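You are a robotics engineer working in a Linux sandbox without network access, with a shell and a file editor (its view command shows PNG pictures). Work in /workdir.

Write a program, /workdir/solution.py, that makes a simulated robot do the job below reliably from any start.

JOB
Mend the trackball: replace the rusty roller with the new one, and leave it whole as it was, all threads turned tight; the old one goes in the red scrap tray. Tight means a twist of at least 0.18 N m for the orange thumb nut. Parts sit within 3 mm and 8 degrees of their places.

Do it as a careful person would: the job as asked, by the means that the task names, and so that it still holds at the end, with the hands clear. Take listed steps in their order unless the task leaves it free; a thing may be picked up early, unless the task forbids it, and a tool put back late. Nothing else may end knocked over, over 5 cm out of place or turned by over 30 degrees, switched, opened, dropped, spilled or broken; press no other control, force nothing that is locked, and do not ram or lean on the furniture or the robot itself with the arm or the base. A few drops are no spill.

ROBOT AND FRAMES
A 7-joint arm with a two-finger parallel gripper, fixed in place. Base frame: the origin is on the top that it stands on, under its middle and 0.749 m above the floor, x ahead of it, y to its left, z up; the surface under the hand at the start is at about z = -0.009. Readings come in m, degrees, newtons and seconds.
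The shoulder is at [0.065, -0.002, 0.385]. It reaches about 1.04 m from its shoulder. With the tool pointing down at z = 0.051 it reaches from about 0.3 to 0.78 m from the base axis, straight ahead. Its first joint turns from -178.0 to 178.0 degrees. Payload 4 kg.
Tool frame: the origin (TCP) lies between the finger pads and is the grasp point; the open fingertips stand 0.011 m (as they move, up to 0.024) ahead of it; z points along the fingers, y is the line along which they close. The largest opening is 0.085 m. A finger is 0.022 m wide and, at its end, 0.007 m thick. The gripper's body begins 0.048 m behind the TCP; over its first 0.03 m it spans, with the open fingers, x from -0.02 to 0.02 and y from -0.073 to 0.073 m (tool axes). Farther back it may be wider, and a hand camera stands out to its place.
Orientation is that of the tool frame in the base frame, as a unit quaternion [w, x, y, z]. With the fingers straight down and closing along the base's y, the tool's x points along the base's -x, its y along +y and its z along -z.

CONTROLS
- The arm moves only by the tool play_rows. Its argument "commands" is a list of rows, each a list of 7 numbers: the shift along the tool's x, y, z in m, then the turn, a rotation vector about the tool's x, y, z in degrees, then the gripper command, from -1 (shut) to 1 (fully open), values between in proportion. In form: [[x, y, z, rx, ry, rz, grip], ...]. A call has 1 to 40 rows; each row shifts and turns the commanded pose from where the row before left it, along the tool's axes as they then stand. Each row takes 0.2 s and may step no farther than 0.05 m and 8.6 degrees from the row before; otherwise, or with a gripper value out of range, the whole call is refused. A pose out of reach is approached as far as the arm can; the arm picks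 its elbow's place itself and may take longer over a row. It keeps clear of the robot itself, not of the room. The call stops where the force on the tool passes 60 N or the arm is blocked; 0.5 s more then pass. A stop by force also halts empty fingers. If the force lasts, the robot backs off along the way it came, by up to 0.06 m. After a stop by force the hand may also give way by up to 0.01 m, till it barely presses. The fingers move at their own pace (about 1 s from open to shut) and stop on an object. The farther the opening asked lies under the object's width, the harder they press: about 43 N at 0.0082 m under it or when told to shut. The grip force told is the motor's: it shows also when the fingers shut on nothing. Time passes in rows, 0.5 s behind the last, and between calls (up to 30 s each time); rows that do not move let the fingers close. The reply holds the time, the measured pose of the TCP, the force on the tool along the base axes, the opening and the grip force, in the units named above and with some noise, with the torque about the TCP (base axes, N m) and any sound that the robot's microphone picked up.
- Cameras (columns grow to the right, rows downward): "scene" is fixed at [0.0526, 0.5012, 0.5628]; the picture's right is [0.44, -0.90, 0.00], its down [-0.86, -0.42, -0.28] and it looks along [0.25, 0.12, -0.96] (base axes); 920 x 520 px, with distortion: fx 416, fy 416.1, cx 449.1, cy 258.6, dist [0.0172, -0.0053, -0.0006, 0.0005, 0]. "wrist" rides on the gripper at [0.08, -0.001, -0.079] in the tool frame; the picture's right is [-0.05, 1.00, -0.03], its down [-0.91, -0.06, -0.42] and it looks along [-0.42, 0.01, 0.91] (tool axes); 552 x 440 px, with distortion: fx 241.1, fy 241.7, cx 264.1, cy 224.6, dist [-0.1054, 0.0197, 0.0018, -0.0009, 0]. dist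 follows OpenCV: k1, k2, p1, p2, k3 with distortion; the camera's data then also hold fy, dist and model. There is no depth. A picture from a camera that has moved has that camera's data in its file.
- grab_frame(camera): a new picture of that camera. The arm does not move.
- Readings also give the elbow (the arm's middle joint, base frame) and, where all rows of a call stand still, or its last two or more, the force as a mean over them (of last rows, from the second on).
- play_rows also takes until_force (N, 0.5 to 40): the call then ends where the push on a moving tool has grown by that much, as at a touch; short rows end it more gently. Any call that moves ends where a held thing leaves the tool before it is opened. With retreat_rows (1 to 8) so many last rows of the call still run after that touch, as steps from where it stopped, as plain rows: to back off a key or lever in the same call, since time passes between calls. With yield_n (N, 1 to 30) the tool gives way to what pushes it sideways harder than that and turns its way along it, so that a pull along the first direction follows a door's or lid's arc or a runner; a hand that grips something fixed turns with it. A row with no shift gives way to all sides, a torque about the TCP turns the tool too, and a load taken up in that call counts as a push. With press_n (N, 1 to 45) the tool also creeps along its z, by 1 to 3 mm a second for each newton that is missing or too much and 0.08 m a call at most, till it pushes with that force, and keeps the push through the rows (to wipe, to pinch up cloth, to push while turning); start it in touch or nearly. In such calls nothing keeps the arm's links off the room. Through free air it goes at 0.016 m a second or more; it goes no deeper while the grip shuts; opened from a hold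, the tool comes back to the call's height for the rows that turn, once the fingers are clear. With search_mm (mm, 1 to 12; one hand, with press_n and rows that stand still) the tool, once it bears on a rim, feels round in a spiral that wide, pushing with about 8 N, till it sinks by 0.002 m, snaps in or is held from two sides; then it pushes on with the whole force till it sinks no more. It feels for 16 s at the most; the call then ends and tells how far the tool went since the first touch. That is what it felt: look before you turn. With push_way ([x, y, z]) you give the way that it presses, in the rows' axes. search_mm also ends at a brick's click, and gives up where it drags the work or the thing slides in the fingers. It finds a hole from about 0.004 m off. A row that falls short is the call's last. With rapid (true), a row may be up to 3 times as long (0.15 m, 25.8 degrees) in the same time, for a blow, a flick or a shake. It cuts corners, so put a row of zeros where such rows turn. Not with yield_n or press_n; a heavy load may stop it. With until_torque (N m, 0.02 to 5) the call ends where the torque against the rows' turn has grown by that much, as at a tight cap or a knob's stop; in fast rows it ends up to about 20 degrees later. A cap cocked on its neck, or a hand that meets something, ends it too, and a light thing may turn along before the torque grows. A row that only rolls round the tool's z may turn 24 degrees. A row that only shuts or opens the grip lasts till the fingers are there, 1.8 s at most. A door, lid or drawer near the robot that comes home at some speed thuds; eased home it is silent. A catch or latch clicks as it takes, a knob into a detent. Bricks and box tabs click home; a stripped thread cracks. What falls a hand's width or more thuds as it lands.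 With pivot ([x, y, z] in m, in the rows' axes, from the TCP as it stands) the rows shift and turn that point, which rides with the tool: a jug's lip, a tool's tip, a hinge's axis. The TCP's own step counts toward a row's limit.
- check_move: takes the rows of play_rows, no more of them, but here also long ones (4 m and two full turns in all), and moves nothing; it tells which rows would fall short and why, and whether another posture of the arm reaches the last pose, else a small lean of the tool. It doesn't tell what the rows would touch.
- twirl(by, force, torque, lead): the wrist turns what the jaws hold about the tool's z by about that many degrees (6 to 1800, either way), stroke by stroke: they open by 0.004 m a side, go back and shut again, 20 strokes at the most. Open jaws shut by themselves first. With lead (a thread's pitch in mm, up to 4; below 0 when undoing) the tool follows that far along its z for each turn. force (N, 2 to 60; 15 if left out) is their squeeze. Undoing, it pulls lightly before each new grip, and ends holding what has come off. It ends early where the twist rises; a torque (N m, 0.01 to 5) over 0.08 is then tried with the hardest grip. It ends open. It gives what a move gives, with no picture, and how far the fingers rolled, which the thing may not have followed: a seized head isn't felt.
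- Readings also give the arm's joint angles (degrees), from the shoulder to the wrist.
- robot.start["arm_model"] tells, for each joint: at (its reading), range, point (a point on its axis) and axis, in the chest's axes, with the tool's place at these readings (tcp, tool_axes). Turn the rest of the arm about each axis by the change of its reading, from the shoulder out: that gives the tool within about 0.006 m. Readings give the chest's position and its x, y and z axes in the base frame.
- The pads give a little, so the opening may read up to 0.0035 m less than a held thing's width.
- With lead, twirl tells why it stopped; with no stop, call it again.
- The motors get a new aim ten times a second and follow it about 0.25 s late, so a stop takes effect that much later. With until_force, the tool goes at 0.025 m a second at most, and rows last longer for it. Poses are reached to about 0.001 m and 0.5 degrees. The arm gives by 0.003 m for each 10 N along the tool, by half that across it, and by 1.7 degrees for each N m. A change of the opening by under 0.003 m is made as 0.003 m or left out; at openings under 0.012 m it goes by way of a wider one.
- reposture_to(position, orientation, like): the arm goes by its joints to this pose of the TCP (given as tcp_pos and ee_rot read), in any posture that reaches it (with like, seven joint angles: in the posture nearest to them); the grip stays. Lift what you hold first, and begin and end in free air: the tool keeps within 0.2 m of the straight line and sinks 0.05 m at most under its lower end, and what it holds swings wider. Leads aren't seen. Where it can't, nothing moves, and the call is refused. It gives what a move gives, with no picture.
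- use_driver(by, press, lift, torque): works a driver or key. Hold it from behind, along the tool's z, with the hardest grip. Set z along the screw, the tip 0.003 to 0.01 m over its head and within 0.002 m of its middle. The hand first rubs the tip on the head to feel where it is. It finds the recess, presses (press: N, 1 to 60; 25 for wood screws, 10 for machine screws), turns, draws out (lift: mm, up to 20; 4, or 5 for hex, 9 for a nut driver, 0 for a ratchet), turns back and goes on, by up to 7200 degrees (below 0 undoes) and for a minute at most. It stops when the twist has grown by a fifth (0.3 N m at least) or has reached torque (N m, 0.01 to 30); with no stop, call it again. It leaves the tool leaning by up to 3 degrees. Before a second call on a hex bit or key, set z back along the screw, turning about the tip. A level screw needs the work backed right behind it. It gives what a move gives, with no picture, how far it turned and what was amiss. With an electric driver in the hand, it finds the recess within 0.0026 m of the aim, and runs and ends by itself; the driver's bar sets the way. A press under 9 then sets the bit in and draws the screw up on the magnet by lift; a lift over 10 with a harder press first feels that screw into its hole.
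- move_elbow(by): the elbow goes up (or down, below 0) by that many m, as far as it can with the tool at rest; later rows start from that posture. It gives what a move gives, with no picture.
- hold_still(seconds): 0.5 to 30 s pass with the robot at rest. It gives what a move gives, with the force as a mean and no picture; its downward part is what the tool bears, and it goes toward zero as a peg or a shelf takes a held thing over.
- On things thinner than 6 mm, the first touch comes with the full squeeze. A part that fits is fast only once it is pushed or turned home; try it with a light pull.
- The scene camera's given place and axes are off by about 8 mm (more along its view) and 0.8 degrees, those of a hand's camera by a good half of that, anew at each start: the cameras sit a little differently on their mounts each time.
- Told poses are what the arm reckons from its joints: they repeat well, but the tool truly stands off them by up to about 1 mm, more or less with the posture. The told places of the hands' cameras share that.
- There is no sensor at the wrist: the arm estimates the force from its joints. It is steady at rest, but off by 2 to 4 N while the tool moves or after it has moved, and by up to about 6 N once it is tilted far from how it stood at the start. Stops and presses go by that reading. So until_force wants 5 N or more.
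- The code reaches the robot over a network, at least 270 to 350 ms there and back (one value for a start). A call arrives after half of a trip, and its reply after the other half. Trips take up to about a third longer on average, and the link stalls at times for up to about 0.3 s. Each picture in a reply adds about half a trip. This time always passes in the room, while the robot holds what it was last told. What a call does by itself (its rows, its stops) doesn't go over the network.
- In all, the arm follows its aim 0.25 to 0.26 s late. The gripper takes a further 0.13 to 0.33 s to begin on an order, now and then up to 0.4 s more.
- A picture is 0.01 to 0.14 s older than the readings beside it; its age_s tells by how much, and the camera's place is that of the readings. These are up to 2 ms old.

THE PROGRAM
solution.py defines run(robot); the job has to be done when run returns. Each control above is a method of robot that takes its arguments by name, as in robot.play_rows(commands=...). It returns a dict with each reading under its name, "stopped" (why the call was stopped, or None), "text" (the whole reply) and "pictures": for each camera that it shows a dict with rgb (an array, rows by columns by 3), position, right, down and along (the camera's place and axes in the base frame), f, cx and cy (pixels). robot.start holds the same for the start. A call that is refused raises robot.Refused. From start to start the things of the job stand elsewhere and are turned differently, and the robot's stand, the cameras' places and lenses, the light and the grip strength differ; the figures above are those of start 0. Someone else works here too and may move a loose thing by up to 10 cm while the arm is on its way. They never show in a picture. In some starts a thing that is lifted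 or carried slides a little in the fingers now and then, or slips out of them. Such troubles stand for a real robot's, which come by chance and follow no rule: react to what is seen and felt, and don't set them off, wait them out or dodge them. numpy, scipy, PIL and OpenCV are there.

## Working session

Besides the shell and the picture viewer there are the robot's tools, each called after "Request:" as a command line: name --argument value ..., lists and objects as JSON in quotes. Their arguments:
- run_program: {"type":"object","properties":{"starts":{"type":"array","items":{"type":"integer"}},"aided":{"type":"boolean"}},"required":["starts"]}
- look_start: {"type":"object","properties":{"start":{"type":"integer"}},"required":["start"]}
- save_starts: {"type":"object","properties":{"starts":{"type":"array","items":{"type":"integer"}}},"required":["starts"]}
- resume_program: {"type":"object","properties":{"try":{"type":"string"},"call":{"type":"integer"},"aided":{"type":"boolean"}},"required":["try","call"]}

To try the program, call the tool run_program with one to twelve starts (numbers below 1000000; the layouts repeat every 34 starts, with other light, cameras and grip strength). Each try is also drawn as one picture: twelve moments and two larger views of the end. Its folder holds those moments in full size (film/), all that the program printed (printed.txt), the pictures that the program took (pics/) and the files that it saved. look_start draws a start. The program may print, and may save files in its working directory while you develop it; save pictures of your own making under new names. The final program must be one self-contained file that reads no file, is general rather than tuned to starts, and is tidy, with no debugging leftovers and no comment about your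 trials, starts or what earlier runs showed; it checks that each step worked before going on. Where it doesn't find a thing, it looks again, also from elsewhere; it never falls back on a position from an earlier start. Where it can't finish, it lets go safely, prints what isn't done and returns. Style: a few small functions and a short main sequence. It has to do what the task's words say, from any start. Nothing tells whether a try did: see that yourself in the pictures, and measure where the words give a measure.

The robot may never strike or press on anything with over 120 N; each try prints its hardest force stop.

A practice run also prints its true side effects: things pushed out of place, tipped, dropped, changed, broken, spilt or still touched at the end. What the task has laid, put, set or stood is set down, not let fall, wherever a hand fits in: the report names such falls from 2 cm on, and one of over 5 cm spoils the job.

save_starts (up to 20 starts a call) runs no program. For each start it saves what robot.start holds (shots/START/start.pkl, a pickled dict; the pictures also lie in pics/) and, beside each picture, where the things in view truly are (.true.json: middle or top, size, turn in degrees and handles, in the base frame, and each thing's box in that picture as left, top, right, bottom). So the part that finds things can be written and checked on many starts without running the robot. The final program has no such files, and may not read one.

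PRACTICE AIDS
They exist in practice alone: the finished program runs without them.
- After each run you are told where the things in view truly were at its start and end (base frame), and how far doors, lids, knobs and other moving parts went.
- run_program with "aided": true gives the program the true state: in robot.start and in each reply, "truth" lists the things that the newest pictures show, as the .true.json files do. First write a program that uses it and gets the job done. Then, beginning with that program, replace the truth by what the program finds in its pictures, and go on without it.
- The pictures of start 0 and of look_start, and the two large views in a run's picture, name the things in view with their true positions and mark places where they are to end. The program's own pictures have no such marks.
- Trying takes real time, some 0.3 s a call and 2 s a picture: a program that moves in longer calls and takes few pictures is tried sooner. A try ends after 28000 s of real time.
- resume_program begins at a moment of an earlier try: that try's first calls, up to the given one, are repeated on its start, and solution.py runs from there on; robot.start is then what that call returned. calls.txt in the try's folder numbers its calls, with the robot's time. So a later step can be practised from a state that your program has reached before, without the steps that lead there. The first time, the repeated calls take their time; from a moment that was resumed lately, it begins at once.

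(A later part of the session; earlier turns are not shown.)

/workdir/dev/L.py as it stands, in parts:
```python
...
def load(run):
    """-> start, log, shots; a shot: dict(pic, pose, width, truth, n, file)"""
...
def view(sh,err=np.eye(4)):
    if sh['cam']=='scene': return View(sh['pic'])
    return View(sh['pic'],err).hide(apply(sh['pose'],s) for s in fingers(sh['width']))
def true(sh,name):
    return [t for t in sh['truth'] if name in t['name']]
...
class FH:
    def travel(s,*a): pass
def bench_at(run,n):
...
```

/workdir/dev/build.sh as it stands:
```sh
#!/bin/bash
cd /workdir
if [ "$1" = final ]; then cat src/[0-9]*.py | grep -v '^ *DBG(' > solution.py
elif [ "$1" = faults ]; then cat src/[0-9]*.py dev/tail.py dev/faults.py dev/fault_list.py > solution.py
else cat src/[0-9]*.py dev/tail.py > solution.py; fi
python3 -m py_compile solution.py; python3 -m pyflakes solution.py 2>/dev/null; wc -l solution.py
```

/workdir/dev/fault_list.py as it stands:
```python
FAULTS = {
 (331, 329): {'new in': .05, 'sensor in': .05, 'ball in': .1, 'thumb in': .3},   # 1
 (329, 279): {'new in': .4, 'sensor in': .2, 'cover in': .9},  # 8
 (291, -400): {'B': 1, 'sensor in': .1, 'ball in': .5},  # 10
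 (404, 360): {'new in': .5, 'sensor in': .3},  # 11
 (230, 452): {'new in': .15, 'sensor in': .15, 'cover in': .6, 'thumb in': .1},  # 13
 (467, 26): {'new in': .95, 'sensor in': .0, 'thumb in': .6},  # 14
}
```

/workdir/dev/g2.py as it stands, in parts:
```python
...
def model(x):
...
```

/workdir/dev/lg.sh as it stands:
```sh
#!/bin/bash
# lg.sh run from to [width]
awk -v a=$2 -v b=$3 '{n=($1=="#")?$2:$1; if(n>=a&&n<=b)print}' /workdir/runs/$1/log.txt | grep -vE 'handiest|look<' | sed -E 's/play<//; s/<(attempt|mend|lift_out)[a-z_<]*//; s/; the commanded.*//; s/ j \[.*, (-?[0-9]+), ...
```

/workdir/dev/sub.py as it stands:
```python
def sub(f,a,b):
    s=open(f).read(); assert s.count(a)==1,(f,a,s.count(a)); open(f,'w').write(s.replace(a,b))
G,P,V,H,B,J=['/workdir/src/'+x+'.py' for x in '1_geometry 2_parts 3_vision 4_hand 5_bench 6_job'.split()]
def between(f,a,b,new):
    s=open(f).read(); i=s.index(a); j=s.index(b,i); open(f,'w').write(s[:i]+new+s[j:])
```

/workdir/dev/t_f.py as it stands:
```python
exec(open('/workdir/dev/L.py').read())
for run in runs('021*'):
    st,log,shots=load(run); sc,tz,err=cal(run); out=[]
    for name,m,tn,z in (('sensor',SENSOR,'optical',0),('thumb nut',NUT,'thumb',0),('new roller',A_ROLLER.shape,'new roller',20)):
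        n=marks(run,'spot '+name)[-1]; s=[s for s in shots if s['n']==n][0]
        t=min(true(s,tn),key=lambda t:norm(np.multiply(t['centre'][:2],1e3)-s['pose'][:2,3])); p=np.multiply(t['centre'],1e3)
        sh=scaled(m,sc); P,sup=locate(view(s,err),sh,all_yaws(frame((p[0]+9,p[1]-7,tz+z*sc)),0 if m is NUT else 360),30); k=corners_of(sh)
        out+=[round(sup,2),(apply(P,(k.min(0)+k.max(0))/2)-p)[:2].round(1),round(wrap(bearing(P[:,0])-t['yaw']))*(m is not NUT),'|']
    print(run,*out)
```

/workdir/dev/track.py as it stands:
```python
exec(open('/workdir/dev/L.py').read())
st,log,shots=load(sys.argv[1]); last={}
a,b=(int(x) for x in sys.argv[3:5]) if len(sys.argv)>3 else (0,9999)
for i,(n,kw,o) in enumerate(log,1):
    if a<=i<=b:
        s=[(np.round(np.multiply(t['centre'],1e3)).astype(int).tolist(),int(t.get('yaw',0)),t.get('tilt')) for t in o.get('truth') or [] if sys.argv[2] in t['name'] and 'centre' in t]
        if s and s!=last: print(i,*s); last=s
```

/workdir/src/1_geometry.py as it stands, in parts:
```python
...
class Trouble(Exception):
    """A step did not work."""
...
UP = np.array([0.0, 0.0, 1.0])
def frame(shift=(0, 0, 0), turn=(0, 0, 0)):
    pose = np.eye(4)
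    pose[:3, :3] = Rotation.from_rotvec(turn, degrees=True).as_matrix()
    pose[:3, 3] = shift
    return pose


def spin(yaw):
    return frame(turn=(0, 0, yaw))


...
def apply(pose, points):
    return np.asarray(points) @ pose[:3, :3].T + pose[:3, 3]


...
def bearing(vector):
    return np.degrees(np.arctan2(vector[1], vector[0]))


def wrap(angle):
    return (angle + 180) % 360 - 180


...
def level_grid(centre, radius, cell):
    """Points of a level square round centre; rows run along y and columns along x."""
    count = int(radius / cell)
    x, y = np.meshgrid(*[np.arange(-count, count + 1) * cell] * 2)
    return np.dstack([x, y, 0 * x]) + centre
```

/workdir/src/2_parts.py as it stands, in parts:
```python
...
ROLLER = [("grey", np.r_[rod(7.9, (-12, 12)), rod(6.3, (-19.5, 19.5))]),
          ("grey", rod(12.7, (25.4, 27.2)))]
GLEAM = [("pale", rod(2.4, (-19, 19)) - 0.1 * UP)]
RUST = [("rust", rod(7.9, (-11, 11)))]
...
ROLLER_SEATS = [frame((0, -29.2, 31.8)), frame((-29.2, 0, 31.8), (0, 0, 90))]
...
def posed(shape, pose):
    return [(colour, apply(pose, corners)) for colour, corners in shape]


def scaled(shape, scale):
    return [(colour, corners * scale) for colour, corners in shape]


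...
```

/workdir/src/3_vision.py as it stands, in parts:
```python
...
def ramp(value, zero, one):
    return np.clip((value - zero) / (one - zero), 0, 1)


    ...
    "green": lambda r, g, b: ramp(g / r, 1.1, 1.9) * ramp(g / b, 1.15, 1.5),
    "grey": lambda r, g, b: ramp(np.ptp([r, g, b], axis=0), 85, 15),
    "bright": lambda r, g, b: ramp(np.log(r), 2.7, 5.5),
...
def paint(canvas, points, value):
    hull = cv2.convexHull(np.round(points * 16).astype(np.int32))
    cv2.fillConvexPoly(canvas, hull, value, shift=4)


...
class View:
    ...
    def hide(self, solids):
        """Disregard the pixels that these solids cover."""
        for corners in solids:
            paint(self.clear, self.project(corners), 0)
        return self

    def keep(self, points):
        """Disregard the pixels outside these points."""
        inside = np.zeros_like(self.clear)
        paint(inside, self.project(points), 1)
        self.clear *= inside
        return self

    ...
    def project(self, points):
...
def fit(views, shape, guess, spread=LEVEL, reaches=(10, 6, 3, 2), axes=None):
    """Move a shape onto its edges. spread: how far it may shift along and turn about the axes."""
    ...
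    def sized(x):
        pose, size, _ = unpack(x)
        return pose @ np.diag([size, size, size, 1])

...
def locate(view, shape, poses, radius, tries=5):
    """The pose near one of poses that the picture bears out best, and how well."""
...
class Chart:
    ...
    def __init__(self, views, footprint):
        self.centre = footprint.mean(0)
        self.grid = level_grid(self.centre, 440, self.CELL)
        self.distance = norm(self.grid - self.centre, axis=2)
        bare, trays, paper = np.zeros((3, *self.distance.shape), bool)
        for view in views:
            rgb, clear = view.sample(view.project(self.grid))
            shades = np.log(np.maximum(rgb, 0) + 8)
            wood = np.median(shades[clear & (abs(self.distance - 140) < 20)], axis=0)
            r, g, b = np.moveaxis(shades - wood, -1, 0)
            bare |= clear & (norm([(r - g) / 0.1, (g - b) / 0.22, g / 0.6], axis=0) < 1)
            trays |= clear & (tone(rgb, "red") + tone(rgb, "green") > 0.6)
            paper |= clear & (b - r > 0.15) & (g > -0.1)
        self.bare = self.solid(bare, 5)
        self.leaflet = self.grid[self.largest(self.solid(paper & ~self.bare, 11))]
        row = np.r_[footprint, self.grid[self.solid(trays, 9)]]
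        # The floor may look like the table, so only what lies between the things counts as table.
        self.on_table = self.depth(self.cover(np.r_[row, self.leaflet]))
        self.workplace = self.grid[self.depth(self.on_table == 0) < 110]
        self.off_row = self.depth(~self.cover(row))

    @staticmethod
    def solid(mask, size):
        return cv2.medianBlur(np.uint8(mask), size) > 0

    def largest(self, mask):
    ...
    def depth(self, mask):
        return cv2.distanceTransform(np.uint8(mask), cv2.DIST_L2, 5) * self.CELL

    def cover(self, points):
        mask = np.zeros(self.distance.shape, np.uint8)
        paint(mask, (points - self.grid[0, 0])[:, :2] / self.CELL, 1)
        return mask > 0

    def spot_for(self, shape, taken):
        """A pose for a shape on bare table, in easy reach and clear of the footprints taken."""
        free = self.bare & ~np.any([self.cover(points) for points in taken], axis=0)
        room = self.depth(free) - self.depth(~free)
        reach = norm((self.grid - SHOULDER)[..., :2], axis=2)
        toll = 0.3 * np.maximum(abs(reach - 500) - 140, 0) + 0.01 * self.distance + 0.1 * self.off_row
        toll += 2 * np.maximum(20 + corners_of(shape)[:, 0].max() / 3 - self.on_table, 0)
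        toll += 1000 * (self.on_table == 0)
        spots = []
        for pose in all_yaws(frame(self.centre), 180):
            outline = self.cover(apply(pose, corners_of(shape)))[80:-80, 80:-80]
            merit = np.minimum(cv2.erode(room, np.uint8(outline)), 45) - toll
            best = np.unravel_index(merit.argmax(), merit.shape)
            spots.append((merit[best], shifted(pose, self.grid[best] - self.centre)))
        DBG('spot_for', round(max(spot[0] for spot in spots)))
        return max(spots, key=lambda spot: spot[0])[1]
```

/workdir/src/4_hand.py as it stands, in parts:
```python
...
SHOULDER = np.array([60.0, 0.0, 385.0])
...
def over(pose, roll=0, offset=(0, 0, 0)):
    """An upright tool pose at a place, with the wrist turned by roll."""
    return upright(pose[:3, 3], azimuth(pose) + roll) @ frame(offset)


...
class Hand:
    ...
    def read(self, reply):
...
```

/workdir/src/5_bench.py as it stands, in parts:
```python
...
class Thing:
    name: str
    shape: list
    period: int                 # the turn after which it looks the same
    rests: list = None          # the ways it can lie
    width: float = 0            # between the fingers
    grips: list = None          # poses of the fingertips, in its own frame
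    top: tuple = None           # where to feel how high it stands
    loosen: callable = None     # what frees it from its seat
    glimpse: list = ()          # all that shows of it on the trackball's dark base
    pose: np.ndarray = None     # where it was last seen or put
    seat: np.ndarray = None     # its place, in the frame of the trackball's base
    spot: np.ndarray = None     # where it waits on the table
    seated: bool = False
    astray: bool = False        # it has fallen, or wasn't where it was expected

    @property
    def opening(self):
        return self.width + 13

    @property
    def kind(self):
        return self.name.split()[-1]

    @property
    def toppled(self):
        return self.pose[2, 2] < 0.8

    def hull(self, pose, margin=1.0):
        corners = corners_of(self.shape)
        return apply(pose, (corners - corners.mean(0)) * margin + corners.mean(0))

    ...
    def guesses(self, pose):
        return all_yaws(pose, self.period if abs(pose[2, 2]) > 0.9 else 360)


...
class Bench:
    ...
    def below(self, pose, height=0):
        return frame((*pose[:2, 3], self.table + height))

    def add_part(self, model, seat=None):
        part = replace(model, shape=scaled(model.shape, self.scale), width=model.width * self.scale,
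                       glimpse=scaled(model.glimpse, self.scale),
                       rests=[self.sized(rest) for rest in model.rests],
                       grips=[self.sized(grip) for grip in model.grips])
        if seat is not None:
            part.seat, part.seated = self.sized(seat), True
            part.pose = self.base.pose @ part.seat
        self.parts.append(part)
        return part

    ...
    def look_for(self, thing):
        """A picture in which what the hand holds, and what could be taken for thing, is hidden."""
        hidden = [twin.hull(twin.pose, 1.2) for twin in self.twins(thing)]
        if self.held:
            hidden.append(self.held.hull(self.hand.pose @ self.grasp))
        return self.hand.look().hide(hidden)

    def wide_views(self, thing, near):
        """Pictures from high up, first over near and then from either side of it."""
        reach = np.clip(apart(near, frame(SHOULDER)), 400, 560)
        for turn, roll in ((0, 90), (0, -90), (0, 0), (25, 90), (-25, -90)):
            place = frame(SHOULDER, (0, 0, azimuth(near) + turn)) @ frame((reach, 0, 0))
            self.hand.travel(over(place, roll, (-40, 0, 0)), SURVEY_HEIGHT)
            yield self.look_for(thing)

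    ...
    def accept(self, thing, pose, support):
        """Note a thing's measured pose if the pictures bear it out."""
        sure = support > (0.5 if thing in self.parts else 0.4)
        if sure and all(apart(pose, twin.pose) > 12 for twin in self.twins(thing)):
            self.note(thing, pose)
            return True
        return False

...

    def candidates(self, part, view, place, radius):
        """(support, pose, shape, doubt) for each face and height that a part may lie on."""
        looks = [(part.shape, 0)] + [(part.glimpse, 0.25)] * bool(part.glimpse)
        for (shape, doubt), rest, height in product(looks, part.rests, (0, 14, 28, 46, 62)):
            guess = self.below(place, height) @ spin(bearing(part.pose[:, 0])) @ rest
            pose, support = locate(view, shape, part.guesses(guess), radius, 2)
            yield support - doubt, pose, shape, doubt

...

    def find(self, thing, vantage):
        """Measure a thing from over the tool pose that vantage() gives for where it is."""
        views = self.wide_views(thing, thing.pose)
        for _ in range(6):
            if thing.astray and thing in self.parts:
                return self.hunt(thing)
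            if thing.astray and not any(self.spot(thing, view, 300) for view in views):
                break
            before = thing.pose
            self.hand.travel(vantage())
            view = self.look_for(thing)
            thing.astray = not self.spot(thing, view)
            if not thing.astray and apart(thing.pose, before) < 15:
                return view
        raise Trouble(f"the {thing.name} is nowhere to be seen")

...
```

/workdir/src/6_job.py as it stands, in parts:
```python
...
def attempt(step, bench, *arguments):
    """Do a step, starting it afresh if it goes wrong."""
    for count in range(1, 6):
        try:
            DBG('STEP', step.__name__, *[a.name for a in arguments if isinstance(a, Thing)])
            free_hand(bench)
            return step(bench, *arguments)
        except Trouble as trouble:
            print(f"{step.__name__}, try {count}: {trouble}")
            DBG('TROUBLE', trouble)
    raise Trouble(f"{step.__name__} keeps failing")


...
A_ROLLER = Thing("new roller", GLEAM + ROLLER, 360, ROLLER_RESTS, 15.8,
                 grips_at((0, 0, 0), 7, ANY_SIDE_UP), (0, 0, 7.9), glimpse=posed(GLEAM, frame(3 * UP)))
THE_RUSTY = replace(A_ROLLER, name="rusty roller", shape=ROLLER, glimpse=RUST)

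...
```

```bash
cd /workdir && dev/lg.sh 025_start8 188 191 200; cat > dev/t_i.py <<'E'
exec(open('/workdir/dev/L.py').read())
def DBG(*a):pass
b,shots,err=bench_at('025_start8',189)
s=[s for s in shots if s['n']==189][0]; v=view(s,err)
for t in s['truth']: print(t['name'],t.get('centre'),t.get('size'),t.get('yaw'))
im=np.ascontiguousarray(v.rgb[:,:,::-1].astype(np.uint8))
for p in v.project(b.chart.leaflet)[::7]: cv2.circle(im,tuple(int(x) for x in p),1,(255,0,0),-1)
cv2.circle(im,tuple(int(x) for x in v.project(np.array([7.6,497.6,50]))),9,(0,0,255),2)
cv2.imwrite('dev/m.png',im)
E
python3 dev/t_i.py
```

```text
188 t518 travel<_ftravel<wide_views 29  [335.1,293.9,330.1] F [0.3,-1.1,0.5] T -0.03 w60.1 j 62,-93
  # 189 hunt new roller 0.12 at [271.1,296.9,32.4] y47 err [-17.9,78.9,0.4] dy5 tilt90
  # 189 hunt new roller 0.38 at [7.6,497.6,50.4] y143 err [-281.4,279.6,18.4] dy101 tilt90
190 t530 travel<_ftravel<inspect 39  [24.8,501.9,264.9] F [-0.5,-1.1,2.6] T -0.09 w61.2 j 62,53 stops so far: 1,the hardest at 60 N STOP 37: the force on the tool passed its limit at 60 N (the reading
  # 190 TROUBLE a move ended early (STOP 37: the force on the tool passed its limit at 60 N (the readings are from after the stop)
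  # 190 STEP put_in new roller 
191 t535 travel<_ftravel<wide_views 19  [386.9,230.8,327.1] F [-0.93,0.16,-0.25] T -0.05 w60.1 j 63,83 stops so far: 1,the hardest at 60 N
trackball base [0.329, 0.279, 0.032] [0.161, 0.149, 0.075] 31.0
new roller [0.289, 0.218, 0.032] [0.047, 0.026, 0.026] 42.0
steel roller [0.302, 0.267, 0.027] [0.047, 0.026, 0.026] 121.0
idler roller [0.336, 0.308, 0.027] [0.039, 0.016, 0.016] -14.0
red ball [0.371, 0.495, 0.023] [0.058, 0.058, 0.058] 60.0
trackball cover [0.371, 0.495, 0.004] [0.147, 0.129, 0.02] 0.0
optical sensor [0.249, 0.379, 0.011] [0.024, 0.018, 0.033] 60.0
optical sensor [0.285, 0.295, 0.033] [0.024, 0.018, 0.033] 121.0
orange thumb nut [0.462, 0.338, 0.002] [0.025, 0.025, 0.015] -89.0
orange thumb nut [0.504, 0.402, 0.002] [0.025, 0.025, 0.015] -89.0
rusty roller [0.55, 0.567, 0.009] [0.047, 0.026, 0.026] 88.0
scrap None [0.13, 0.13] 31.0
spares tray [0.175, 0.147, 0.006] [0.151, 0.181, 0.022] 49.0
trackball leaflet [0.104, 0.529, 0.127] [0.42, 0.193, 0.265] 53.0
```

View /workdir/dev/m.png

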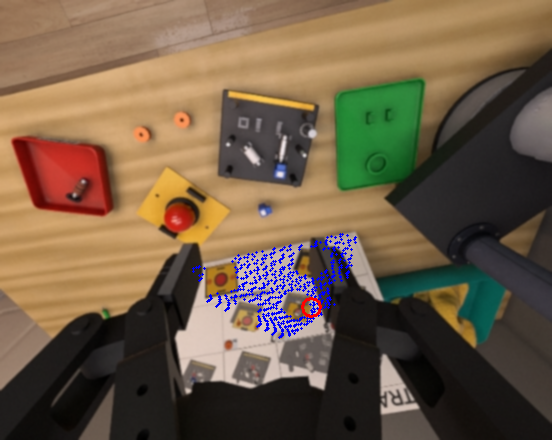

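```bash
cd /workdir && ls shots/3 shots/3/pics; python3 - <<'E'
import json,glob,numpy as np
o=[]
for i in range(34):
    T={}
    for f in glob.glob(f'/workdir/shots/{i}/pics/*.true.json'):
        d=json.load(open(f)); d=d if isinstance(d,list) else d.get('things') or list(d.values())[0]
        for t in d: T[t['name']]=t
    b=T.get('trackball base'); l=T.get('trackball leaflet')
    if not(b and l): o.append(f'{i}:-'); continue
    a=np.radians(l['yaw']); n=np.array([-np.sin(a),np.cos(a)]); u=np.array([np.cos(a),np.sin(a)])
    f=lambda t:round(abs((np.array((t.get('centre') or t.get('top'))[:2])-l['centre'][:2])@n)*1e3-l['size'][1]*500)
    o.append(f"{i}:{[f(T[k]) for k in ('trackball base','red scrap tray','spares tray') if k in T]}")
print(' '.join(o))
E
```

```text
shots/3:
pics
start.pkl

shots/3/pics:
000_scene.json
000_scene.png
000_scene.true.json
000_wrist.json
000_wrist.png
000_wrist.true.json
0:[159, 234] 1:- 2:[160] 3:- 4:[178] 5:[141, 160] 6:[251, 199] 7:[230, 176] 8:- 9:- 10:[278, 193] 11:[253, 243] 12:[115, 221, 206] 13:- 14:- 15:[237, 210] 16:- 17:- 18:- 19:- 20:[133] 21:- 22:- 23:[132, 180] 24:[240, 180, 201] 25:[247, 207] 26:[242, 236] 27:[136, 218, 219] 28:- 29:- 30:- 31:- 32:- 33:[207, 165]
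```

```bash
cd /workdir && python3 - <<'E'
exec(open('dev/sub.py').read())
sub(V,'''    "grey": lambda r, g, b: ramp(np.ptp([r, g, b], axis=0), 85, 15),''','''    "grey": lambda r, g, b: ramp(np.log(abs(np.maximum(r, g) - b) + 10), 4.7, 3.1),''')
sub(V,'''        self.workplace = self.grid[self.depth(self.on_table == 0) < 110]
        self.off_row = self.depth(~self.cover(row))
''','''        self.off_row = self.depth(~self.cover(row))
        self.reach = norm((self.grid - SHOULDER)[..., :2], axis=2)
        self.workplace = self.grid[(self.depth(self.on_table == 0) < 110) & (self.off_row < 170)
                                   & (self.depth(~self.cover(self.leaflet)) > 15)
                                   & (self.reach > 150) & (self.reach < 860)]
''')
sub(V,'''        paint(mask, (points - self.grid[0, 0])[:, :2] / self.CELL, 1)
        return mask > 0
''','''        if len(points):
            paint(mask, (points - self.grid[0, 0])[:, :2] / self.CELL, 1)
        return mask > 0

    def allows(self, pose):
        return norm(self.workplace[:, :2] - pose[:2, 3], axis=1).min() < 2 * self.CELL
''')
sub(V,'''        reach = norm((self.grid - SHOULDER)[..., :2], axis=2)
        toll = 0.3 * np.maximum(abs(reach - 500) - 140, 0) + 0.01 * self.distance + 0.1 * self.off_row
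''','''        toll = 0.3 * np.maximum(abs(self.reach - 500) - 140, 0)
        toll += 0.01 * self.distance + 0.1 * self.off_row
''')
sub(V,"self.grid = level_grid(self.centre, 440, self.CELL)","self.grid = level_grid(self.centre, 520, self.CELL)")
sub(V,"[80:-80, 80:-80]","[100:-100, 100:-100]")
sub(B,'''    glimpse: list = ()          # all that shows of it on the trackball's dark base''','''    glimpses: list = ()         # (shape, doubt): what may be all that shows of it''')
sub(B,'''glimpse=scaled(model.glimpse, self.scale),''','''glimpses=[(scaled(shape, self.scale), doubt) for shape, doubt in model.glimpses],''')
sub(B,'''    @property
    def toppled(self):''','''    @property
    def looks(self):
        return [(self.shape, 0), *self.glimpses]

    @property
    def toppled(self):''')
between(B,'    def candidates(','    def find(','''    def candidates(self, part, shape, view, place, radius):
        """(pose, support) for each face and height that a part may lie on."""
        for rest, height in product(part.rests, (0, 14, 28, 46, 62)):
            guess = self.below(place, height) @ spin(bearing(part.pose[:, 0])) @ rest
            yield locate(view, shape, part.guesses(guess), radius, 2)

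    def inspect(self, part, place):
        """See from two sides whether a part lies near a place, and how."""
        views = []
        for roll in (75, -75):
            self.hand.travel(over(place, roll, (-15, 0, 0)))
            views.append(self.look_for(part))
        for shape, doubt in part.looks:
            candidates = chain(*[self.candidates(part, shape, view, place, 70) for view in views])
            found = []
            for (guess, _), tilt in product(candidates, (0, 20)):
                pose = fit(views, shape, guess, (4, 4, 8, tilt, tilt, 8))
                support = np.mean([view.support(shape, pose) for view in views]) - doubt
                found.append((support - 0.1 * (tilt > 0) - 0.1 * (pose[2, 2] > 0.8), support, pose))
            _, support, pose = max(found, key=lambda candidate: candidate[0])
            DBG('inspect', part, views[1], pose, round(support, 2), 'up', pose[2, :3].round(2))
            if self.accept(part, pose, support):
                return True
        return False

    def hunt(self, part):
        """Find a part that has gone astray: pick likely places from high up and inspect them."""
        ruled_out = [corners for _, corners in self.leaflet]
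        for view in self.wide_views(part, part.pose):
            for radius in (150, 400):
                view.keep(self.chart.workplace).hide(ruled_out)
                found = [(self.chart.allows(pose) * support - doubt, pose)
                         for shape, doubt in part.looks
                         for pose, support in self.candidates(part, shape, view, part.pose, radius)]
                support, pose = max(found, key=lambda candidate: candidate[0])
                DBG('hunt', part, view, pose, round(float(support), 2))
                if support > 0.35:
                    if self.inspect(part, pose):
                        return
                    ruled_out.append(part.hull(pose))
        raise Trouble(f"the {part.name} is nowhere to be seen")

''')
sub(J,'''(0, 0, 7.9), glimpse=posed(GLEAM, frame(3 * UP)))''','''(0, 0, 7.9),
                 glimpses=[(ROLLER, 0), (posed(GLEAM, frame(3 * UP)), 0.25)])''')
sub(J,"glimpse=RUST)","glimpses=[(RUST, 0.25)])")
E
cat > dev/t_j.py <<'E'
exec(open('/workdir/dev/L.py').read())
D=[o for o in pickle.load(open('/workdir/dev/roll.pkl','rb')) if o['tag']=='inspect']
seen={}
for o in D: seen.setdefault((o['run'],o['kind'],tuple((o['shots'][0]['pose'][:2,3]/40).round())),o)
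for o in list(seen.values())[int(sys.argv[1])::2]:
    res=[]
    def DBG(tag,*a):
        if tag=='inspect': res.append('%.2f e%.0f z%.0f y%d'%(a[3],norm((apply(a[2],[3.85,0,0])-o['p'])[:2]),(apply(a[2],[3.85,0,0])-o['p'])[2],wrap(bearing(a[2][:,0])-o['yaw'])))
    b,shots,err=bench_at(o['run'],o['n'])
    if o['run'].endswith('start10'): b.parts[-1].pose=b.base.pose@b.sized(ROLLER_SEATS[0])
    part=b.add_part(A_ROLLER if o['kind']=='new' else THE_RUSTY); place=frame((o['shots'][0]['pose'][:3,3]+o['shots'][1]['pose'][:3,3])/2); part.pose=place
    it=iter(o['shots']); b.hand.look=lambda:view(next(it),err); b.accept=lambda *a:False
    t=time.time(); b.inspect(part,place)
    print(o['run'],o['n'],o['kind'],'d%.0f'%norm(place[:2,3]-o['p'][:2]),'h%.0f'%(o['p'][2]-o['tz']),' | '.join(res),'%.0fs'%(time.time()-t),flush=True)
E
python3 dev/t_j.py 0 > /tmp/a & python3 dev/t_j.py 1 > /tmp/b; wait; sort /tmp/a /tmp/b
```

```text
022_start11 258 rusty d18 h26 0.32 e63 z45 y76 | 0.53 e1 z3 y-4 10s
022_start11 345 rusty d10 h26 0.23 e27 z-31 y-28 | 0.50 e8 z3 y-179 10s
022_start8 191 rusty d9 h11 0.53 e1 z-1 y0 | 0.62 e2 z-0 y0 12s
022_start8 250 new d27 h25 0.28 e21 z-9 y-142 | 0.41 e21 z-9 y-142 | 0.75 e1 z1 y0 16s
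022_start8 260 new d41 h25 0.20 e100 z31 y-55 | 0.34 e79 z23 y-37 | 0.70 e2 z1 y0 15s
022_start8 276 new d67 h25 0.28 e88 z-14 y135 | 0.45 e88 z-15 y135 | 0.65 e4 z-3 y-1 15s
022_start8 304 new d56 h25 0.27 e37 z41 y-54 | 0.30 e52 z5 y-41 | 0.75 e2 z3 y0 14s
023_start10 174 rusty d43 h32 0.32 e39 z-19 y177 | 0.13 e108 z43 y92 7s
023_start11 203 rusty d5 h26 0.30 e17 z4 y5 | 0.61 e8 z6 y178 11s
023_start13 171 rusty d2 h32 0.31 e4 z56 y1 | 0.60 e1 z-0 y0 11s
023_start13 208 new d2 h15 0.70 e1 z1 y0 | 0.61 e2 z-1 y0 | 0.75 e1 z-1 y0 17s
023_start14 171 rusty d11 h15 0.77 e1 z-2 y0 | 0.30 e31 z-6 y172 10s
023_start8 192 new d11 h10 0.77 e1 z3 y0 | 0.73 e2 z2 y0 | 0.73 e1 z2 y0 17s
023_start8 203 new d10 h10 0.76 e1 z2 y0 | 0.74 e2 z2 y0 | 0.73 e1 z2 y0 17s
024_start11 207 rusty d5 h26 0.31 e17 z2 y2 | 0.56 e1 z4 y2 10s
024_start13 170 rusty d2 h32 0.25 e9 z47 y1 | 0.65 e6 z-0 y-178 11s
024_start14 170 rusty d4 h14 0.81 e1 z-0 y0 | 0.28 e66 z-9 y-82 10s
025_start11 215 new d2 h17 0.25 e9 z3 y174 | 0.34 e9 z1 y174 | -0.02 e9 z57 y128 17s
025_start13 191 new d3 h19 0.60 e2 z5 y-2 | 0.57 e3 z3 y-3 | 0.71 e7 z2 y179 16s
025_start13 264 new d4 h10 0.68 e2 z3 y0 | 0.65 e2 z-1 y0 | 0.74 e2 z2 y0 15s
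025_start13 311 new d7 h11 0.67 e1 z2 y0 | 0.65 e1 z-2 y0 | 0.72 e1 z-0 y0 15s
025_start14 170 rusty d7 h31 0.28 e19 z2 y7 | 0.62 e2 z1 y-2 10s
025_start14 231 new d4 h10 0.71 e1 z1 y-1 | 0.68 e1 z-1 y0 | 0.55 e1 z2 y-1 15s
```

```bash
cd /workdir && python3 - <<'E'
exec(open('dev/sub.py').read())
sub(B,'''    glimpses: list = ()         # (shape, doubt): what may be all that shows of it''','''    glimpse: list = ()          # all that shows of it on the trackball's dark base''')
sub(B,'''glimpses=[(scaled(shape, self.scale), doubt) for shape, doubt in model.glimpses],''','''glimpse=scaled(model.glimpse, self.scale),''')
sub(B,'''        return [(self.shape, 0), *self.glimpses]''','''        """The shapes to look for, each with how much it is doubted."""
        return [(shape, doubt) for shape, doubt in ((self.shape, 0), (self.glimpse, 0.25)) if shape]''')
sub(J,'''(0, 0, 7.9),
                 glimpses=[(ROLLER, 0), (posed(GLEAM, frame(3 * UP)), 0.25)])''','''(0, 0, 7.9), glimpse=posed(GLEAM, frame(3 * UP)))''')
sub(J,"glimpses=[(RUST, 0.25)])","glimpse=RUST)")
sub(J,"for count in range(1, 6):","for count in range(1, 8):")
E
python3 dev/t_f.py; dev/build.sh; python3 - <<'E'
import glob,re,collections
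c=collections.Counter()
for f in glob.glob('/workdir/runs/0*/log.txt'):
    t=open(f).read()
    if t.count('touch thumb nut')>=2: c[int(f.split('start')[1].split('/')[0])%34]+=1
print(sorted(c.items()))
E
```

```text
021_start2 0.8 [-0.2 -0.7] 0 | 0.99 [-0.4 -0.1] 0 | 0.76 [ 0.6 -0.3] 0 |
021_start29 1.0 [ 0.4 -0.4] 0 | 1.0 [0.6 0.4] 0 | 0.81 [0.1 0.1] 0 |
021_start30 0.83 [-0.1 -0.8] 0 | 0.98 [-0.6 -0.5] 0 | 0.82 [ 0.  -0.1] 0 |
021_start340 0.98 [0.1 0.4] 0 | 1.0 [0.4 0.1] 0 | 0.71 [ 0.4 -0.4] 1 |
021_start4 0.83 [-1.  0.] 0 | 1.0 [-0.9 -0.2] 0 | 0.82 [-0.8  0.6] -1 |
021_start445 0.92 [-0.5 -0.2] 0 | 1.0 [0.2 0.2] 0 | 0.8 [-0.7  0.2] -1 |
021_start658 0.81 [ 0.4 -0.5] 0 | 0.98 [1.9 1. ] 0 | 0.78 [-0.3 -0.6] 1 |
021_start7 0.83 [-1.1  0.4] 0 | 1.0 [-0.6  1.8] 0 | 0.77 [-1.6  0.9] 0 |
1463 solution.py
[(0, 1), (2, 1), (3, 1), (4, 2), (7, 1), (9, 2), (12, 2), (13, 1), (21, 2), (29, 2), (30, 2), (33, 2)]
```

Request:
run_program --starts '[1021,1025,1026,1028,1030,1031,1034,1035]' --aided true

```text
start 1021: the program ran to its end; ended at 1443 s after 684 calls; force stops 0; side effects: none; picture: runs/026_start1021/film.png
truly, at the start (base frame, m): trackball base middle [0.331, 0.329, 0.031], turned 129.0 degrees; new roller middle [0.251, 0.146, 0.014], turned 82.0 degrees; red ball middle [0.331, 0.329, 0.048], turned 129.0 degrees; trackball cover middle [0.331, 0.329, 0.062], turned 129.0 degrees; orange thumb nut middle [0.368, 0.284, 0.063], turned 129.0 degrees; orange thumb nut middle [0.295, 0.373, 0.063], turned 129.0 degrees; scrap top [0.382, 0.697, -0.002], turned 54.0 degrees; trackball leaflet middle [-0.012, 0.487, 0.127], turned 75.0 degrees
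truly, at the end (base frame, m): trackball base middle [0.332, 0.328, 0.031], turned 129.0 degrees; new roller middle [0.352, 0.35, 0.026], turned 129.0 degrees; steel roller middle [0.347, 0.303, 0.026], turned -141.0 degrees; red ball middle [0.332, 0.328, 0.047], turned 127.0 degrees; trackball cover middle [0.332, 0.329, 0.062], turned 129.0 degrees; orange thumb nut middle [0.368, 0.283, 0.063], turned 109.0 degrees; orange thumb nut middle [0.296, 0.374, 0.063], turned 94.0 degrees; rusty roller middle [0.394, 0.673, 0.008], turned 24.0 degrees; scrap top [0.382, 0.697, -0.002], turned 54.0 degrees; spares tray middle [0.21, 0.147, 0.005], turned 82.0 degrees; trackball leaflet middle [-0.012, 0.487, 0.127], turned 75.0 degrees; red scrap tray middle [0.382, 0.697, 0.009], turned 54.0 degrees
calls 684 real 1804 cpu 25

start 1025: the program ran to its end; ended at 565 s after 178 calls; force stops 0; side effects: none; picture: runs/026_start1025/film.png
truly, at the start (base frame, m): trackball base middle [0.016, -0.551, 0.034], turned 157.0 degrees; new roller middle [0.14, -0.793, 0.016], turned 93.0 degrees; red ball middle [0.016, -0.551, 0.051], turned 157.0 degrees; trackball cover middle [0.016, -0.551, 0.067], turned 157.0 degrees; orange thumb nut middle [0.073, -0.575, 0.068], turned 157.0 degrees; orange thumb nut middle [-0.04, -0.528, 0.068], turned 157.0 degrees; scrap top [0.025, -0.263, -0.001], turned 89.0 degrees; red lead plug middle [-0.344, -0.29, 0.001], turned 141.0 degrees; red lead plug middle [-0.315, -0.27, 0.001], turned 74.0 degrees; trackball leaflet middle [-0.223, -0.52, 0.127], turned 92.0 degrees; orange lead plug middle [-0.292, -0.23, 0.001], turned 92.0 degrees; red patch lead middle [-0.458, -0.31, -0.003]; orange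 lead plug middle [-0.293, -0.19, 0.001], turned 92.0 degrees; orange patch lead middle [-0.422, -0.214, -0.003]; yellow lead plug middle [-0.292, -0.168, 0.0], turned 92.0 degrees; yellow patch lead middle [-0.404, -0.151, -0.003]
truly, at the end (base frame, m): trackball base middle [0.017, -0.551, 0.034], turned 157.0 degrees; new roller middle [0.14, -0.793, 0.016], turned 93.0 degrees; steel roller middle [0.044, -0.567, 0.028], turned -113.0 degrees; idler roller middle [-0.012, -0.563, 0.028], turned 112.0 degrees; red ball middle [0.017, -0.551, 0.051], turned 157.0 degrees; trackball cover middle [0.084, -0.405, 0.019], turned 166.0 degrees; optical sensor middle [-0.007, -0.508, 0.036], turned 157.0 degrees; optical sensor middle [0.03, -0.599, 0.036], turned -113.0 degrees; orange thumb nut middle [-0.069, -0.401, 0.003], turned 119.0 degrees; orange thumb nut middle [0.142, -0.628, 0.003], turned 78.0 degrees; rusty roller middle [0.025, -0.521, 0.028], turned 157.0 degrees; scrap top [0.025, -0.262, -0.001], turned 89.0 degrees; red scrap tray middle [0.025, -0.262, 0.008], turned 89.0 degrees; trackball leaflet middle [-0.223, -0.52, 0.127], turned 92.0 degrees; orange lead plug middle [-0.292, -0.23, 0.001], turned 92.0 degrees; orange lead plug middle [-0.293, -0.19, 0.001], turned 92.0 degrees
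take_off, try 1: something lies where the cover was to be set down
take_off, try 2: something lies where the cover was to be set down
take_off, try 3: something lies where the cover was to be set down
take_off, try 4: something lies where the cover was to be set down
take_off, try 5: something lies where the cover was to be set down
take_off, try 6: a move ended early (stopped in row 34: the held thing left the tool; the commanded pose is now the measured one)
take_off, try 7: something lies where the cover was to be set down
Stopped, as take_off keeps failing. Not done: open the trackball, swap the roller, close it again.
calls 178 real 610 cpu 19

start 1026: the program ran to its end; ended at 1300 s after 603 calls; force stops 0; side effects: none; picture: runs/026_start1026/film.png
truly, at the start (base frame, m): trackball base middle [0.156, -0.571, 0.031], turned 117.0 degrees; new roller middle [0.176, -0.756, 0.013], turned 107.0 degrees; red ball middle [0.156, -0.571, 0.048], turned 117.0 degrees; trackball cover middle [0.156, -0.571, 0.062], turned 117.0 degrees; orange thumb nut middle [0.183, -0.623, 0.064], turned 117.0 degrees; orange thumb nut middle [0.129, -0.518, 0.064], turned 117.0 degrees; scrap top [0.026, -0.262, -0.003], turned 104.0 degrees; red scrap tray middle [0.026, -0.262, 0.007], turned 104.0 degrees
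truly, at the end (base frame, m): trackball base middle [0.156, -0.571, 0.031], turned 117.0 degrees; red ball middle [0.156, -0.571, 0.048], turned 107.0 degrees; trackball cover middle [0.157, -0.572, 0.062], turned 117.0 degrees; orange thumb nut middle [0.183, -0.624, 0.064], turned -40.0 degrees; orange thumb nut middle [0.129, -0.518, 0.064], turned -35.0 degrees; rusty roller middle [0.027, -0.258, 0.007], turned 73.0 degrees; scrap top [0.026, -0.262, -0.003], turned 104.0 degrees; spares tray middle [0.139, -0.772, 0.004], turned 107.0 degrees; trackball leaflet middle [-0.195, -0.599, 0.125], turned 104.0 degrees; red scrap tray middle [0.026, -0.262, 0.007], turned 104.0 degrees
calls 603 real 1499 cpu 23

start 1028: the program ran to its end; ended at 1205 s after 557 calls; force stops 0; side effects: none; picture: runs/026_start1028/film.png
truly, at the start (base frame, m): trackball base middle [0.329, 0.279, 0.032], turned 31.0 degrees; new roller middle [0.208, 0.123, 0.014], turned 49.0 degrees; red ball middle [0.33, 0.279, 0.048], turned 31.0 degrees; trackball cover middle [0.329, 0.279, 0.063], turned 31.0 degrees; optical sensor middle [0.286, 0.296, 0.033], turned 121.0 degrees; orange thumb nut middle [0.279, 0.25, 0.064], turned 31.0 degrees; orange thumb nut middle [0.38, 0.309, 0.064], turned 31.0 degrees; scrap top [0.573, 0.557, -0.001], turned 31.0 degrees; trackball leaflet middle [0.104, 0.529, 0.127], turned 53.0 degrees; spares tray middle [0.175, 0.146, 0.006], turned 49.0 degrees; red lead plug middle [0.255, 0.76, 0.0], turned 29.0 degrees
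truly, at the end (base frame, m): trackball base middle [0.33, 0.278, 0.032], turned 30.0 degrees; red ball middle [0.33, 0.279, 0.048], turned 31.0 degrees; trackball cover middle [0.331, 0.278, 0.063], turned 30.0 degrees; orange thumb nut middle [0.279, 0.25, 0.064], turned 7.0 degrees; orange thumb nut middle [0.381, 0.307, 0.064], turned -168.0 degrees; rusty roller middle [0.551, 0.567, 0.009], turned 88.0 degrees; scrap top [0.573, 0.557, -0.001], turned 31.0 degrees; spares tray middle [0.175, 0.146, 0.006], turned 49.0 degrees; red scrap tray middle [0.573, 0.557, 0.009], turned 31.0 degrees; trackball leaflet middle [0.104, 0.529, 0.127], turned 53.0 degrees
calls 557 real 1387 cpu 23

start 1030: the program ran to its end; ended at 1329 s after 611 calls; force stops 0; side effects: none; picture: runs/026_start1030/film.png
truly, at the start (base frame, m): trackball base middle [0.291, -0.4, 0.038], turned 83.0 degrees; new roller middle [0.309, -0.771, 0.02], turned 71.0 degrees; red ball middle [0.291, -0.4, 0.054], turned 83.0 degrees; trackball cover middle [0.291, -0.4, 0.068], turned 83.0 degrees; orange thumb nut middle [0.284, -0.458, 0.07], turned 83.0 degrees; orange thumb nut middle [0.299, -0.342, 0.07], turned 83.0 degrees; scrap top [0.162, -0.2, 0.004], turned 92.0 degrees; red scrap tray middle [0.162, -0.2, 0.013], turned 92.0 degrees
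truly, at the end (base frame, m): trackball base middle [0.297, -0.4, 0.038], turned 84.0 degrees; new roller middle [0.327, -0.4, 0.032], turned 84.0 degrees; idler roller middle [0.279, -0.377, 0.032], turned 39.0 degrees; red ball middle [0.297, -0.4, 0.054], turned 84.0 degrees; trackball cover middle [0.298, -0.4, 0.068], turned 84.0 degrees; orange thumb nut middle [0.291, -0.458, 0.07], turned 26.0 degrees; orange thumb nut middle [0.304, -0.342, 0.07], turned 148.0 degrees; rusty roller middle [0.182, -0.214, 0.014], turned 120.0 degrees; scrap top [0.162, -0.2, 0.004], turned 92.0 degrees; red scrap tray middle [0.162, -0.2, 0.013], turned 92.0 degrees; trackball leaflet middle [-0.061, -0.545, 0.133], turned 102.0 degrees; spares tray middle [0.27, -0.762, 0.011], turned 71.0 degrees
calls 611 real 1536 cpu 24

start 1031: the program ran to its end; ended at 1430 s after 665 calls; force stops 0; side effects: none; picture: runs/026_start1031/film.png
truly, at the start (base frame, m): trackball base middle [0.404, 0.36, 0.032], turned 152.0 degrees; new roller middle [0.656, 0.405, 0.012], turned -155.0 degrees; red ball middle [0.404, 0.36, 0.049], turned 152.0 degrees; trackball cover middle [0.404, 0.36, 0.065], turned 152.0 degrees; orange thumb nut middle [0.459, 0.331, 0.066], turned 152.0 degrees; orange thumb nut middle [0.348, 0.389, 0.066], turned 152.0 degrees; scrap top [0.103, 0.275, -0.005], turned -171.0 degrees; red scrap tray middle [0.103, 0.275, 0.005], turned -171.0 degrees
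truly, at the end (base frame, m): trackball base middle [0.404, 0.361, 0.032], turned 152.0 degrees; red ball middle [0.404, 0.361, 0.049], turned 153.0 degrees; trackball cover middle [0.404, 0.362, 0.065], turned 152.0 degrees; orange thumb nut middle [0.459, 0.332, 0.066], turned 54.0 degrees; orange thumb nut middle [0.348, 0.39, 0.066], turned 54.0 degrees; rusty roller middle [0.12, 0.296, 0.006], turned -111.0 degrees; scrap top [0.103, 0.275, -0.005], turned -171.0 degrees; spares tray middle [0.679, 0.368, 0.003], turned -154.0 degrees; trackball leaflet middle [0.468, 0.016, 0.124], turned -166.0 degrees; red scrap tray middle [0.103, 0.275, 0.005], turned -171.0 degrees
calls 665 real 1802 cpu 25

start 1034: the program ran to its end; ended at 1296 s after 606 calls; force stops 0; side effects: none; picture: runs/026_start1034/film.png
truly, at the start (base frame, m): trackball base middle [0.467, 0.026, 0.029], turned -6.0 degrees; new roller middle [0.236, -0.131, 0.012], turned 14.0 degrees; red ball middle [0.467, 0.026, 0.045], turned -6.0 degrees; trackball cover middle [0.467, 0.026, 0.06], turned -6.0 degrees; orange thumb nut middle [0.41, 0.032, 0.061], turned -6.0 degrees; orange thumb nut middle [0.524, 0.02, 0.061], turned -6.0 degrees
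truly, at the end (base frame, m): trackball base middle [0.467, 0.027, 0.029], turned -7.0 degrees; red ball middle [0.467, 0.027, 0.045], turned 1.0 degrees; trackball cover middle [0.467, 0.026, 0.059], turned -7.0 degrees; orange thumb nut middle [0.41, 0.034, 0.061], turned 170.0 degrees; orange thumb nut middle [0.524, 0.02, 0.061], turned -1.0 degrees; rusty roller middle [0.806, 0.025, 0.006], turned -29.0 degrees; scrap top [0.818, 0.038, -0.003], turned -2.0 degrees; trackball leaflet middle [0.47, 0.268, 0.125], turned 10.0 degrees; red scrap tray middle [0.818, 0.038, 0.007], turned -2.0 degrees; spares tray middle [0.223, -0.094, 0.003], turned 14.0 degrees
calls 606 real 1549 cpu 24

start 1035: the program ran to its end; ended at 1384 s after 521 calls; force stops 0; side effects: none; picture: runs/026_start1035/film.png
truly, at the start (base frame, m): trackball base middle [0.117, 0.609, 0.028], turned 143.0 degrees; new roller middle [0.206, 0.238, 0.011], turned 104.0 degrees; red ball middle [0.117, 0.609, 0.043], turned 143.0 degrees; trackball cover middle [0.117, 0.609, 0.056], turned 143.0 degrees; orange thumb nut middle [0.16, 0.576, 0.059], turned 110.0 degrees; orange thumb nut middle [0.074, 0.641, 0.059], turned 117.0 degrees; scrap top [0.013, 0.802, -0.003], turned 123.0 degrees; trackball leaflet middle [-0.19, 0.449, 0.126], turned 102.0 degrees; spares tray middle [0.171, 0.225, 0.003], turned 104.0 degrees
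truly, at the end (base frame, m): trackball base middle [0.059, 0.589, 0.028], turned 79.0 degrees; red ball middle [0.059, 0.589, 0.043], turned 81.0 degrees; trackball cover middle [0.06, 0.588, 0.056], turned 79.0 degrees; orange thumb nut middle [-0.034, 0.632, 0.0], turned 15.0 degrees; orange thumb nut middle [0.069, 0.642, 0.058], turned -107.0 degrees; rusty roller middle [0.044, 0.797, 0.006], turned 32.0 degrees; scrap top [0.013, 0.802, -0.003], turned 123.0 degrees; red scrap tray middle [0.013, 0.802, 0.007], turned 123.0 degrees; trackball leaflet middle [-0.19, 0.449, 0.126], turned 102.0 degrees; red lead plug middle [-0.305, 0.666, -0.001], turned 104.0 degrees; red lead plug middle [-0.315, 0.705, -0.001], turned 104.0 degrees; orange lead plug middle [-0.32, 0.727, -0.001], turned 104.0 degrees; orange lead plug middle [-0.329, 0.766, -0.001], turned 104.0 degrees; yellow lead plug middle [-0.368, 0.798, -0.002], turned 123.0 degrees; green lead plug middle [-0.349, 0.874, -0.002], turned 91.0 degrees; yellow lead plug middle [-0.394, 0.801, -0.001], turned 148.0 degrees
screw_on, try 1: something is in the way at the thumb nut
screw_on, try 2: something is in the way at the thumb nut
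screw_on, try 3: something is in the way at the thumb nut
screw_on, try 4: something is in the way at the thumb nut
screw_on, try 5: something is in the way at the thumb nut
screw_on, try 6: something is in the way at the thumb nut
screw_on, try 7: something is in the way at the thumb nut
Stopped, as screw_on keeps failing. Not done: close it again.
calls 521 real 1499 cpu 132
```

```bash
cd /workdir && grep '  #' runs/026_start1025/log.txt | grep -v handiest | cut -c1-150 | head -36; python3 dev/track.py 026_start1025 'cover' 110 150 | head -24
```

```text
  # 0 STEP survey 
  # 1 seek trackball 0.52 0.86 154 at [22.3, -553.1, 66.8] y-23 err [6.3, -2.1, 32.8] dy180 tilt0
  # 3 seek trackball 0.56 0.87 154 at [19.2, -551.1, 66.8] y-23 err [3.2, -0.1, 32.8] dy180 tilt0
  # 18 survey [  16.2 -551.2   60.3] 1.057 [ 1.8 -1.9 -7.7] [-0.16 -0.23 -0.32] [0.96, 0.96, 0.99, 0.98, 0.99, 0.98] 
  # 18 STEP seek scrap tray 
  # 18 seek scrap tray 0.78 0.97 122 at [24.3, -262.3, 8.9] y-2 err [-0.7, 0.7, 0.9] dy-91 tilt0
  # 18 STEP seek spares tray 
  # 18 seek spares tray 0.88 0.95 155 at [96.3, -799.0, -0.3] y-88 err [-0.7, 0.0, -6.3] dy179 tilt0
  # 18 spot_for -6 
  # 18 spot_for 44 
  # 18 spot_for 43 
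  # 18 STEP take_off thumb nut 
  # 21 spot trackball 0.98 at [16.1, -551.3, 66.4] y-23 err [0.1, -0.3, 32.4] dy-180 tilt0
  # 51 grasp thumb nut [-0.  -0.  -0.3] [-0. -0.  0.] 0.61 0.59 at [142.8, -627.8, 125.9] y-45 err [-0.2, 0.2, -0.1] dy-123 tilt0
  # 53 lower thumb nut [ 0.1  0.1 -0.3] 
  # 55 STEP take_off thumb nut 
  # 59 spot trackball 0.95 at [16.1, -550.8, 66.4] y-23 err [0.1, 0.2, 32.4] dy180 tilt0
  # 89 grasp thumb nut [ 0.  -0.   0.2] [0. 0. 0.] 0.65 0.65 at [-69.8, -400.2, 125.1] y0 err [0.2, -0.2, 0.1] dy-120 tilt0
  # 91 lower thumb nut [ 0.2 -0.1  0.1] 
  # 93 STEP take_off cover 
  # 97 spot trackball 0.98 at [16.4, -550.9, 66.4] y-23 err [-0.6, 0.1, 32.4] dy-180 tilt0
  # 104 grasp cover [ 0.1  0.1 -0.2] [ 0.2  0.2 -0.1] 0.96 0.96 at [81.3, -408.2, 123.7] y-15 err [-0.7, -0.2, -0.3] dy180 tilt1
  # 106 lower cover [ 0.6 -0.1 26.9] 
  # 106 TROUBLE something lies where the cover was to be set down 
  # 106 STEP take_off cover 
  # 111 spot_for -6 
  # 113 grasp cover [-0.1  0.1  3.7] [ 0.2  0.3 -0. ] 0.39 0.95 at [82.9, -407.6, 120.1] y-15 err [-0.1, 0.4, 0.1] dy180 tilt0
  # 115 lower cover [ 0.4 -0.5 27.1] 
  # 115 TROUBLE something lies where the cover was to be set down 
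  # 115 STEP take_off cover 
  # 120 spot_for -6 
  # 122 grasp cover [ 0.  -0.2  0.4] [-0.1 -0.2  0. ] 0.93 0.93 at [82.8, -406.5, 119.5] y-15 err [-0.2, 0.5, -0.5] dy180 tilt0
  # 124 lower cover [-0.  -0.4 26.5] 
  # 124 TROUBLE something lies where the cover was to be set down 
  # 124 STEP take_off cover 
  # 129 spot_for -6 
110 ([61, -498, 306], -4, 0)
112 ([83, -408, 120], 165, 0)
114 ([83, -409, 38], 165, 0)
115 ([83, -409, 32], 165, 0)
116 ([83, -409, 120], 165, 0)
117 ([-28, -606, 305], 175, 0)
119 ([61, -497, 306], -4, 0)
121 ([83, -407, 120], 165, 0)
123 ([83, -409, 37], 165, 0)
124 ([83, -409, 32], 165, 1)
125 ([82, -408, 121], 165, 0)
126 ([-27, -605, 305], 176, 1)
128 ([60, -497, 305], -4, 1)
130 ([84, -407, 120], 165, 0)
132 ([82, -409, 37], 165, 0)
133 ([82, -409, 32], 165, 1)
134 ([81, -409, 121], 165, 0)
135 ([-28, -606, 304], 176, 1)
137 ([62, -497, 306], -4, 1)
139 ([82, -407, 114], 165, 1)
141 ([82, -409, 38], 165, 0)
142 ([82, -409, 32], 165, 0)
143 ([82, -409, 116], 165, 0)
144 ([-28, -606, 301], 175, 1)
```

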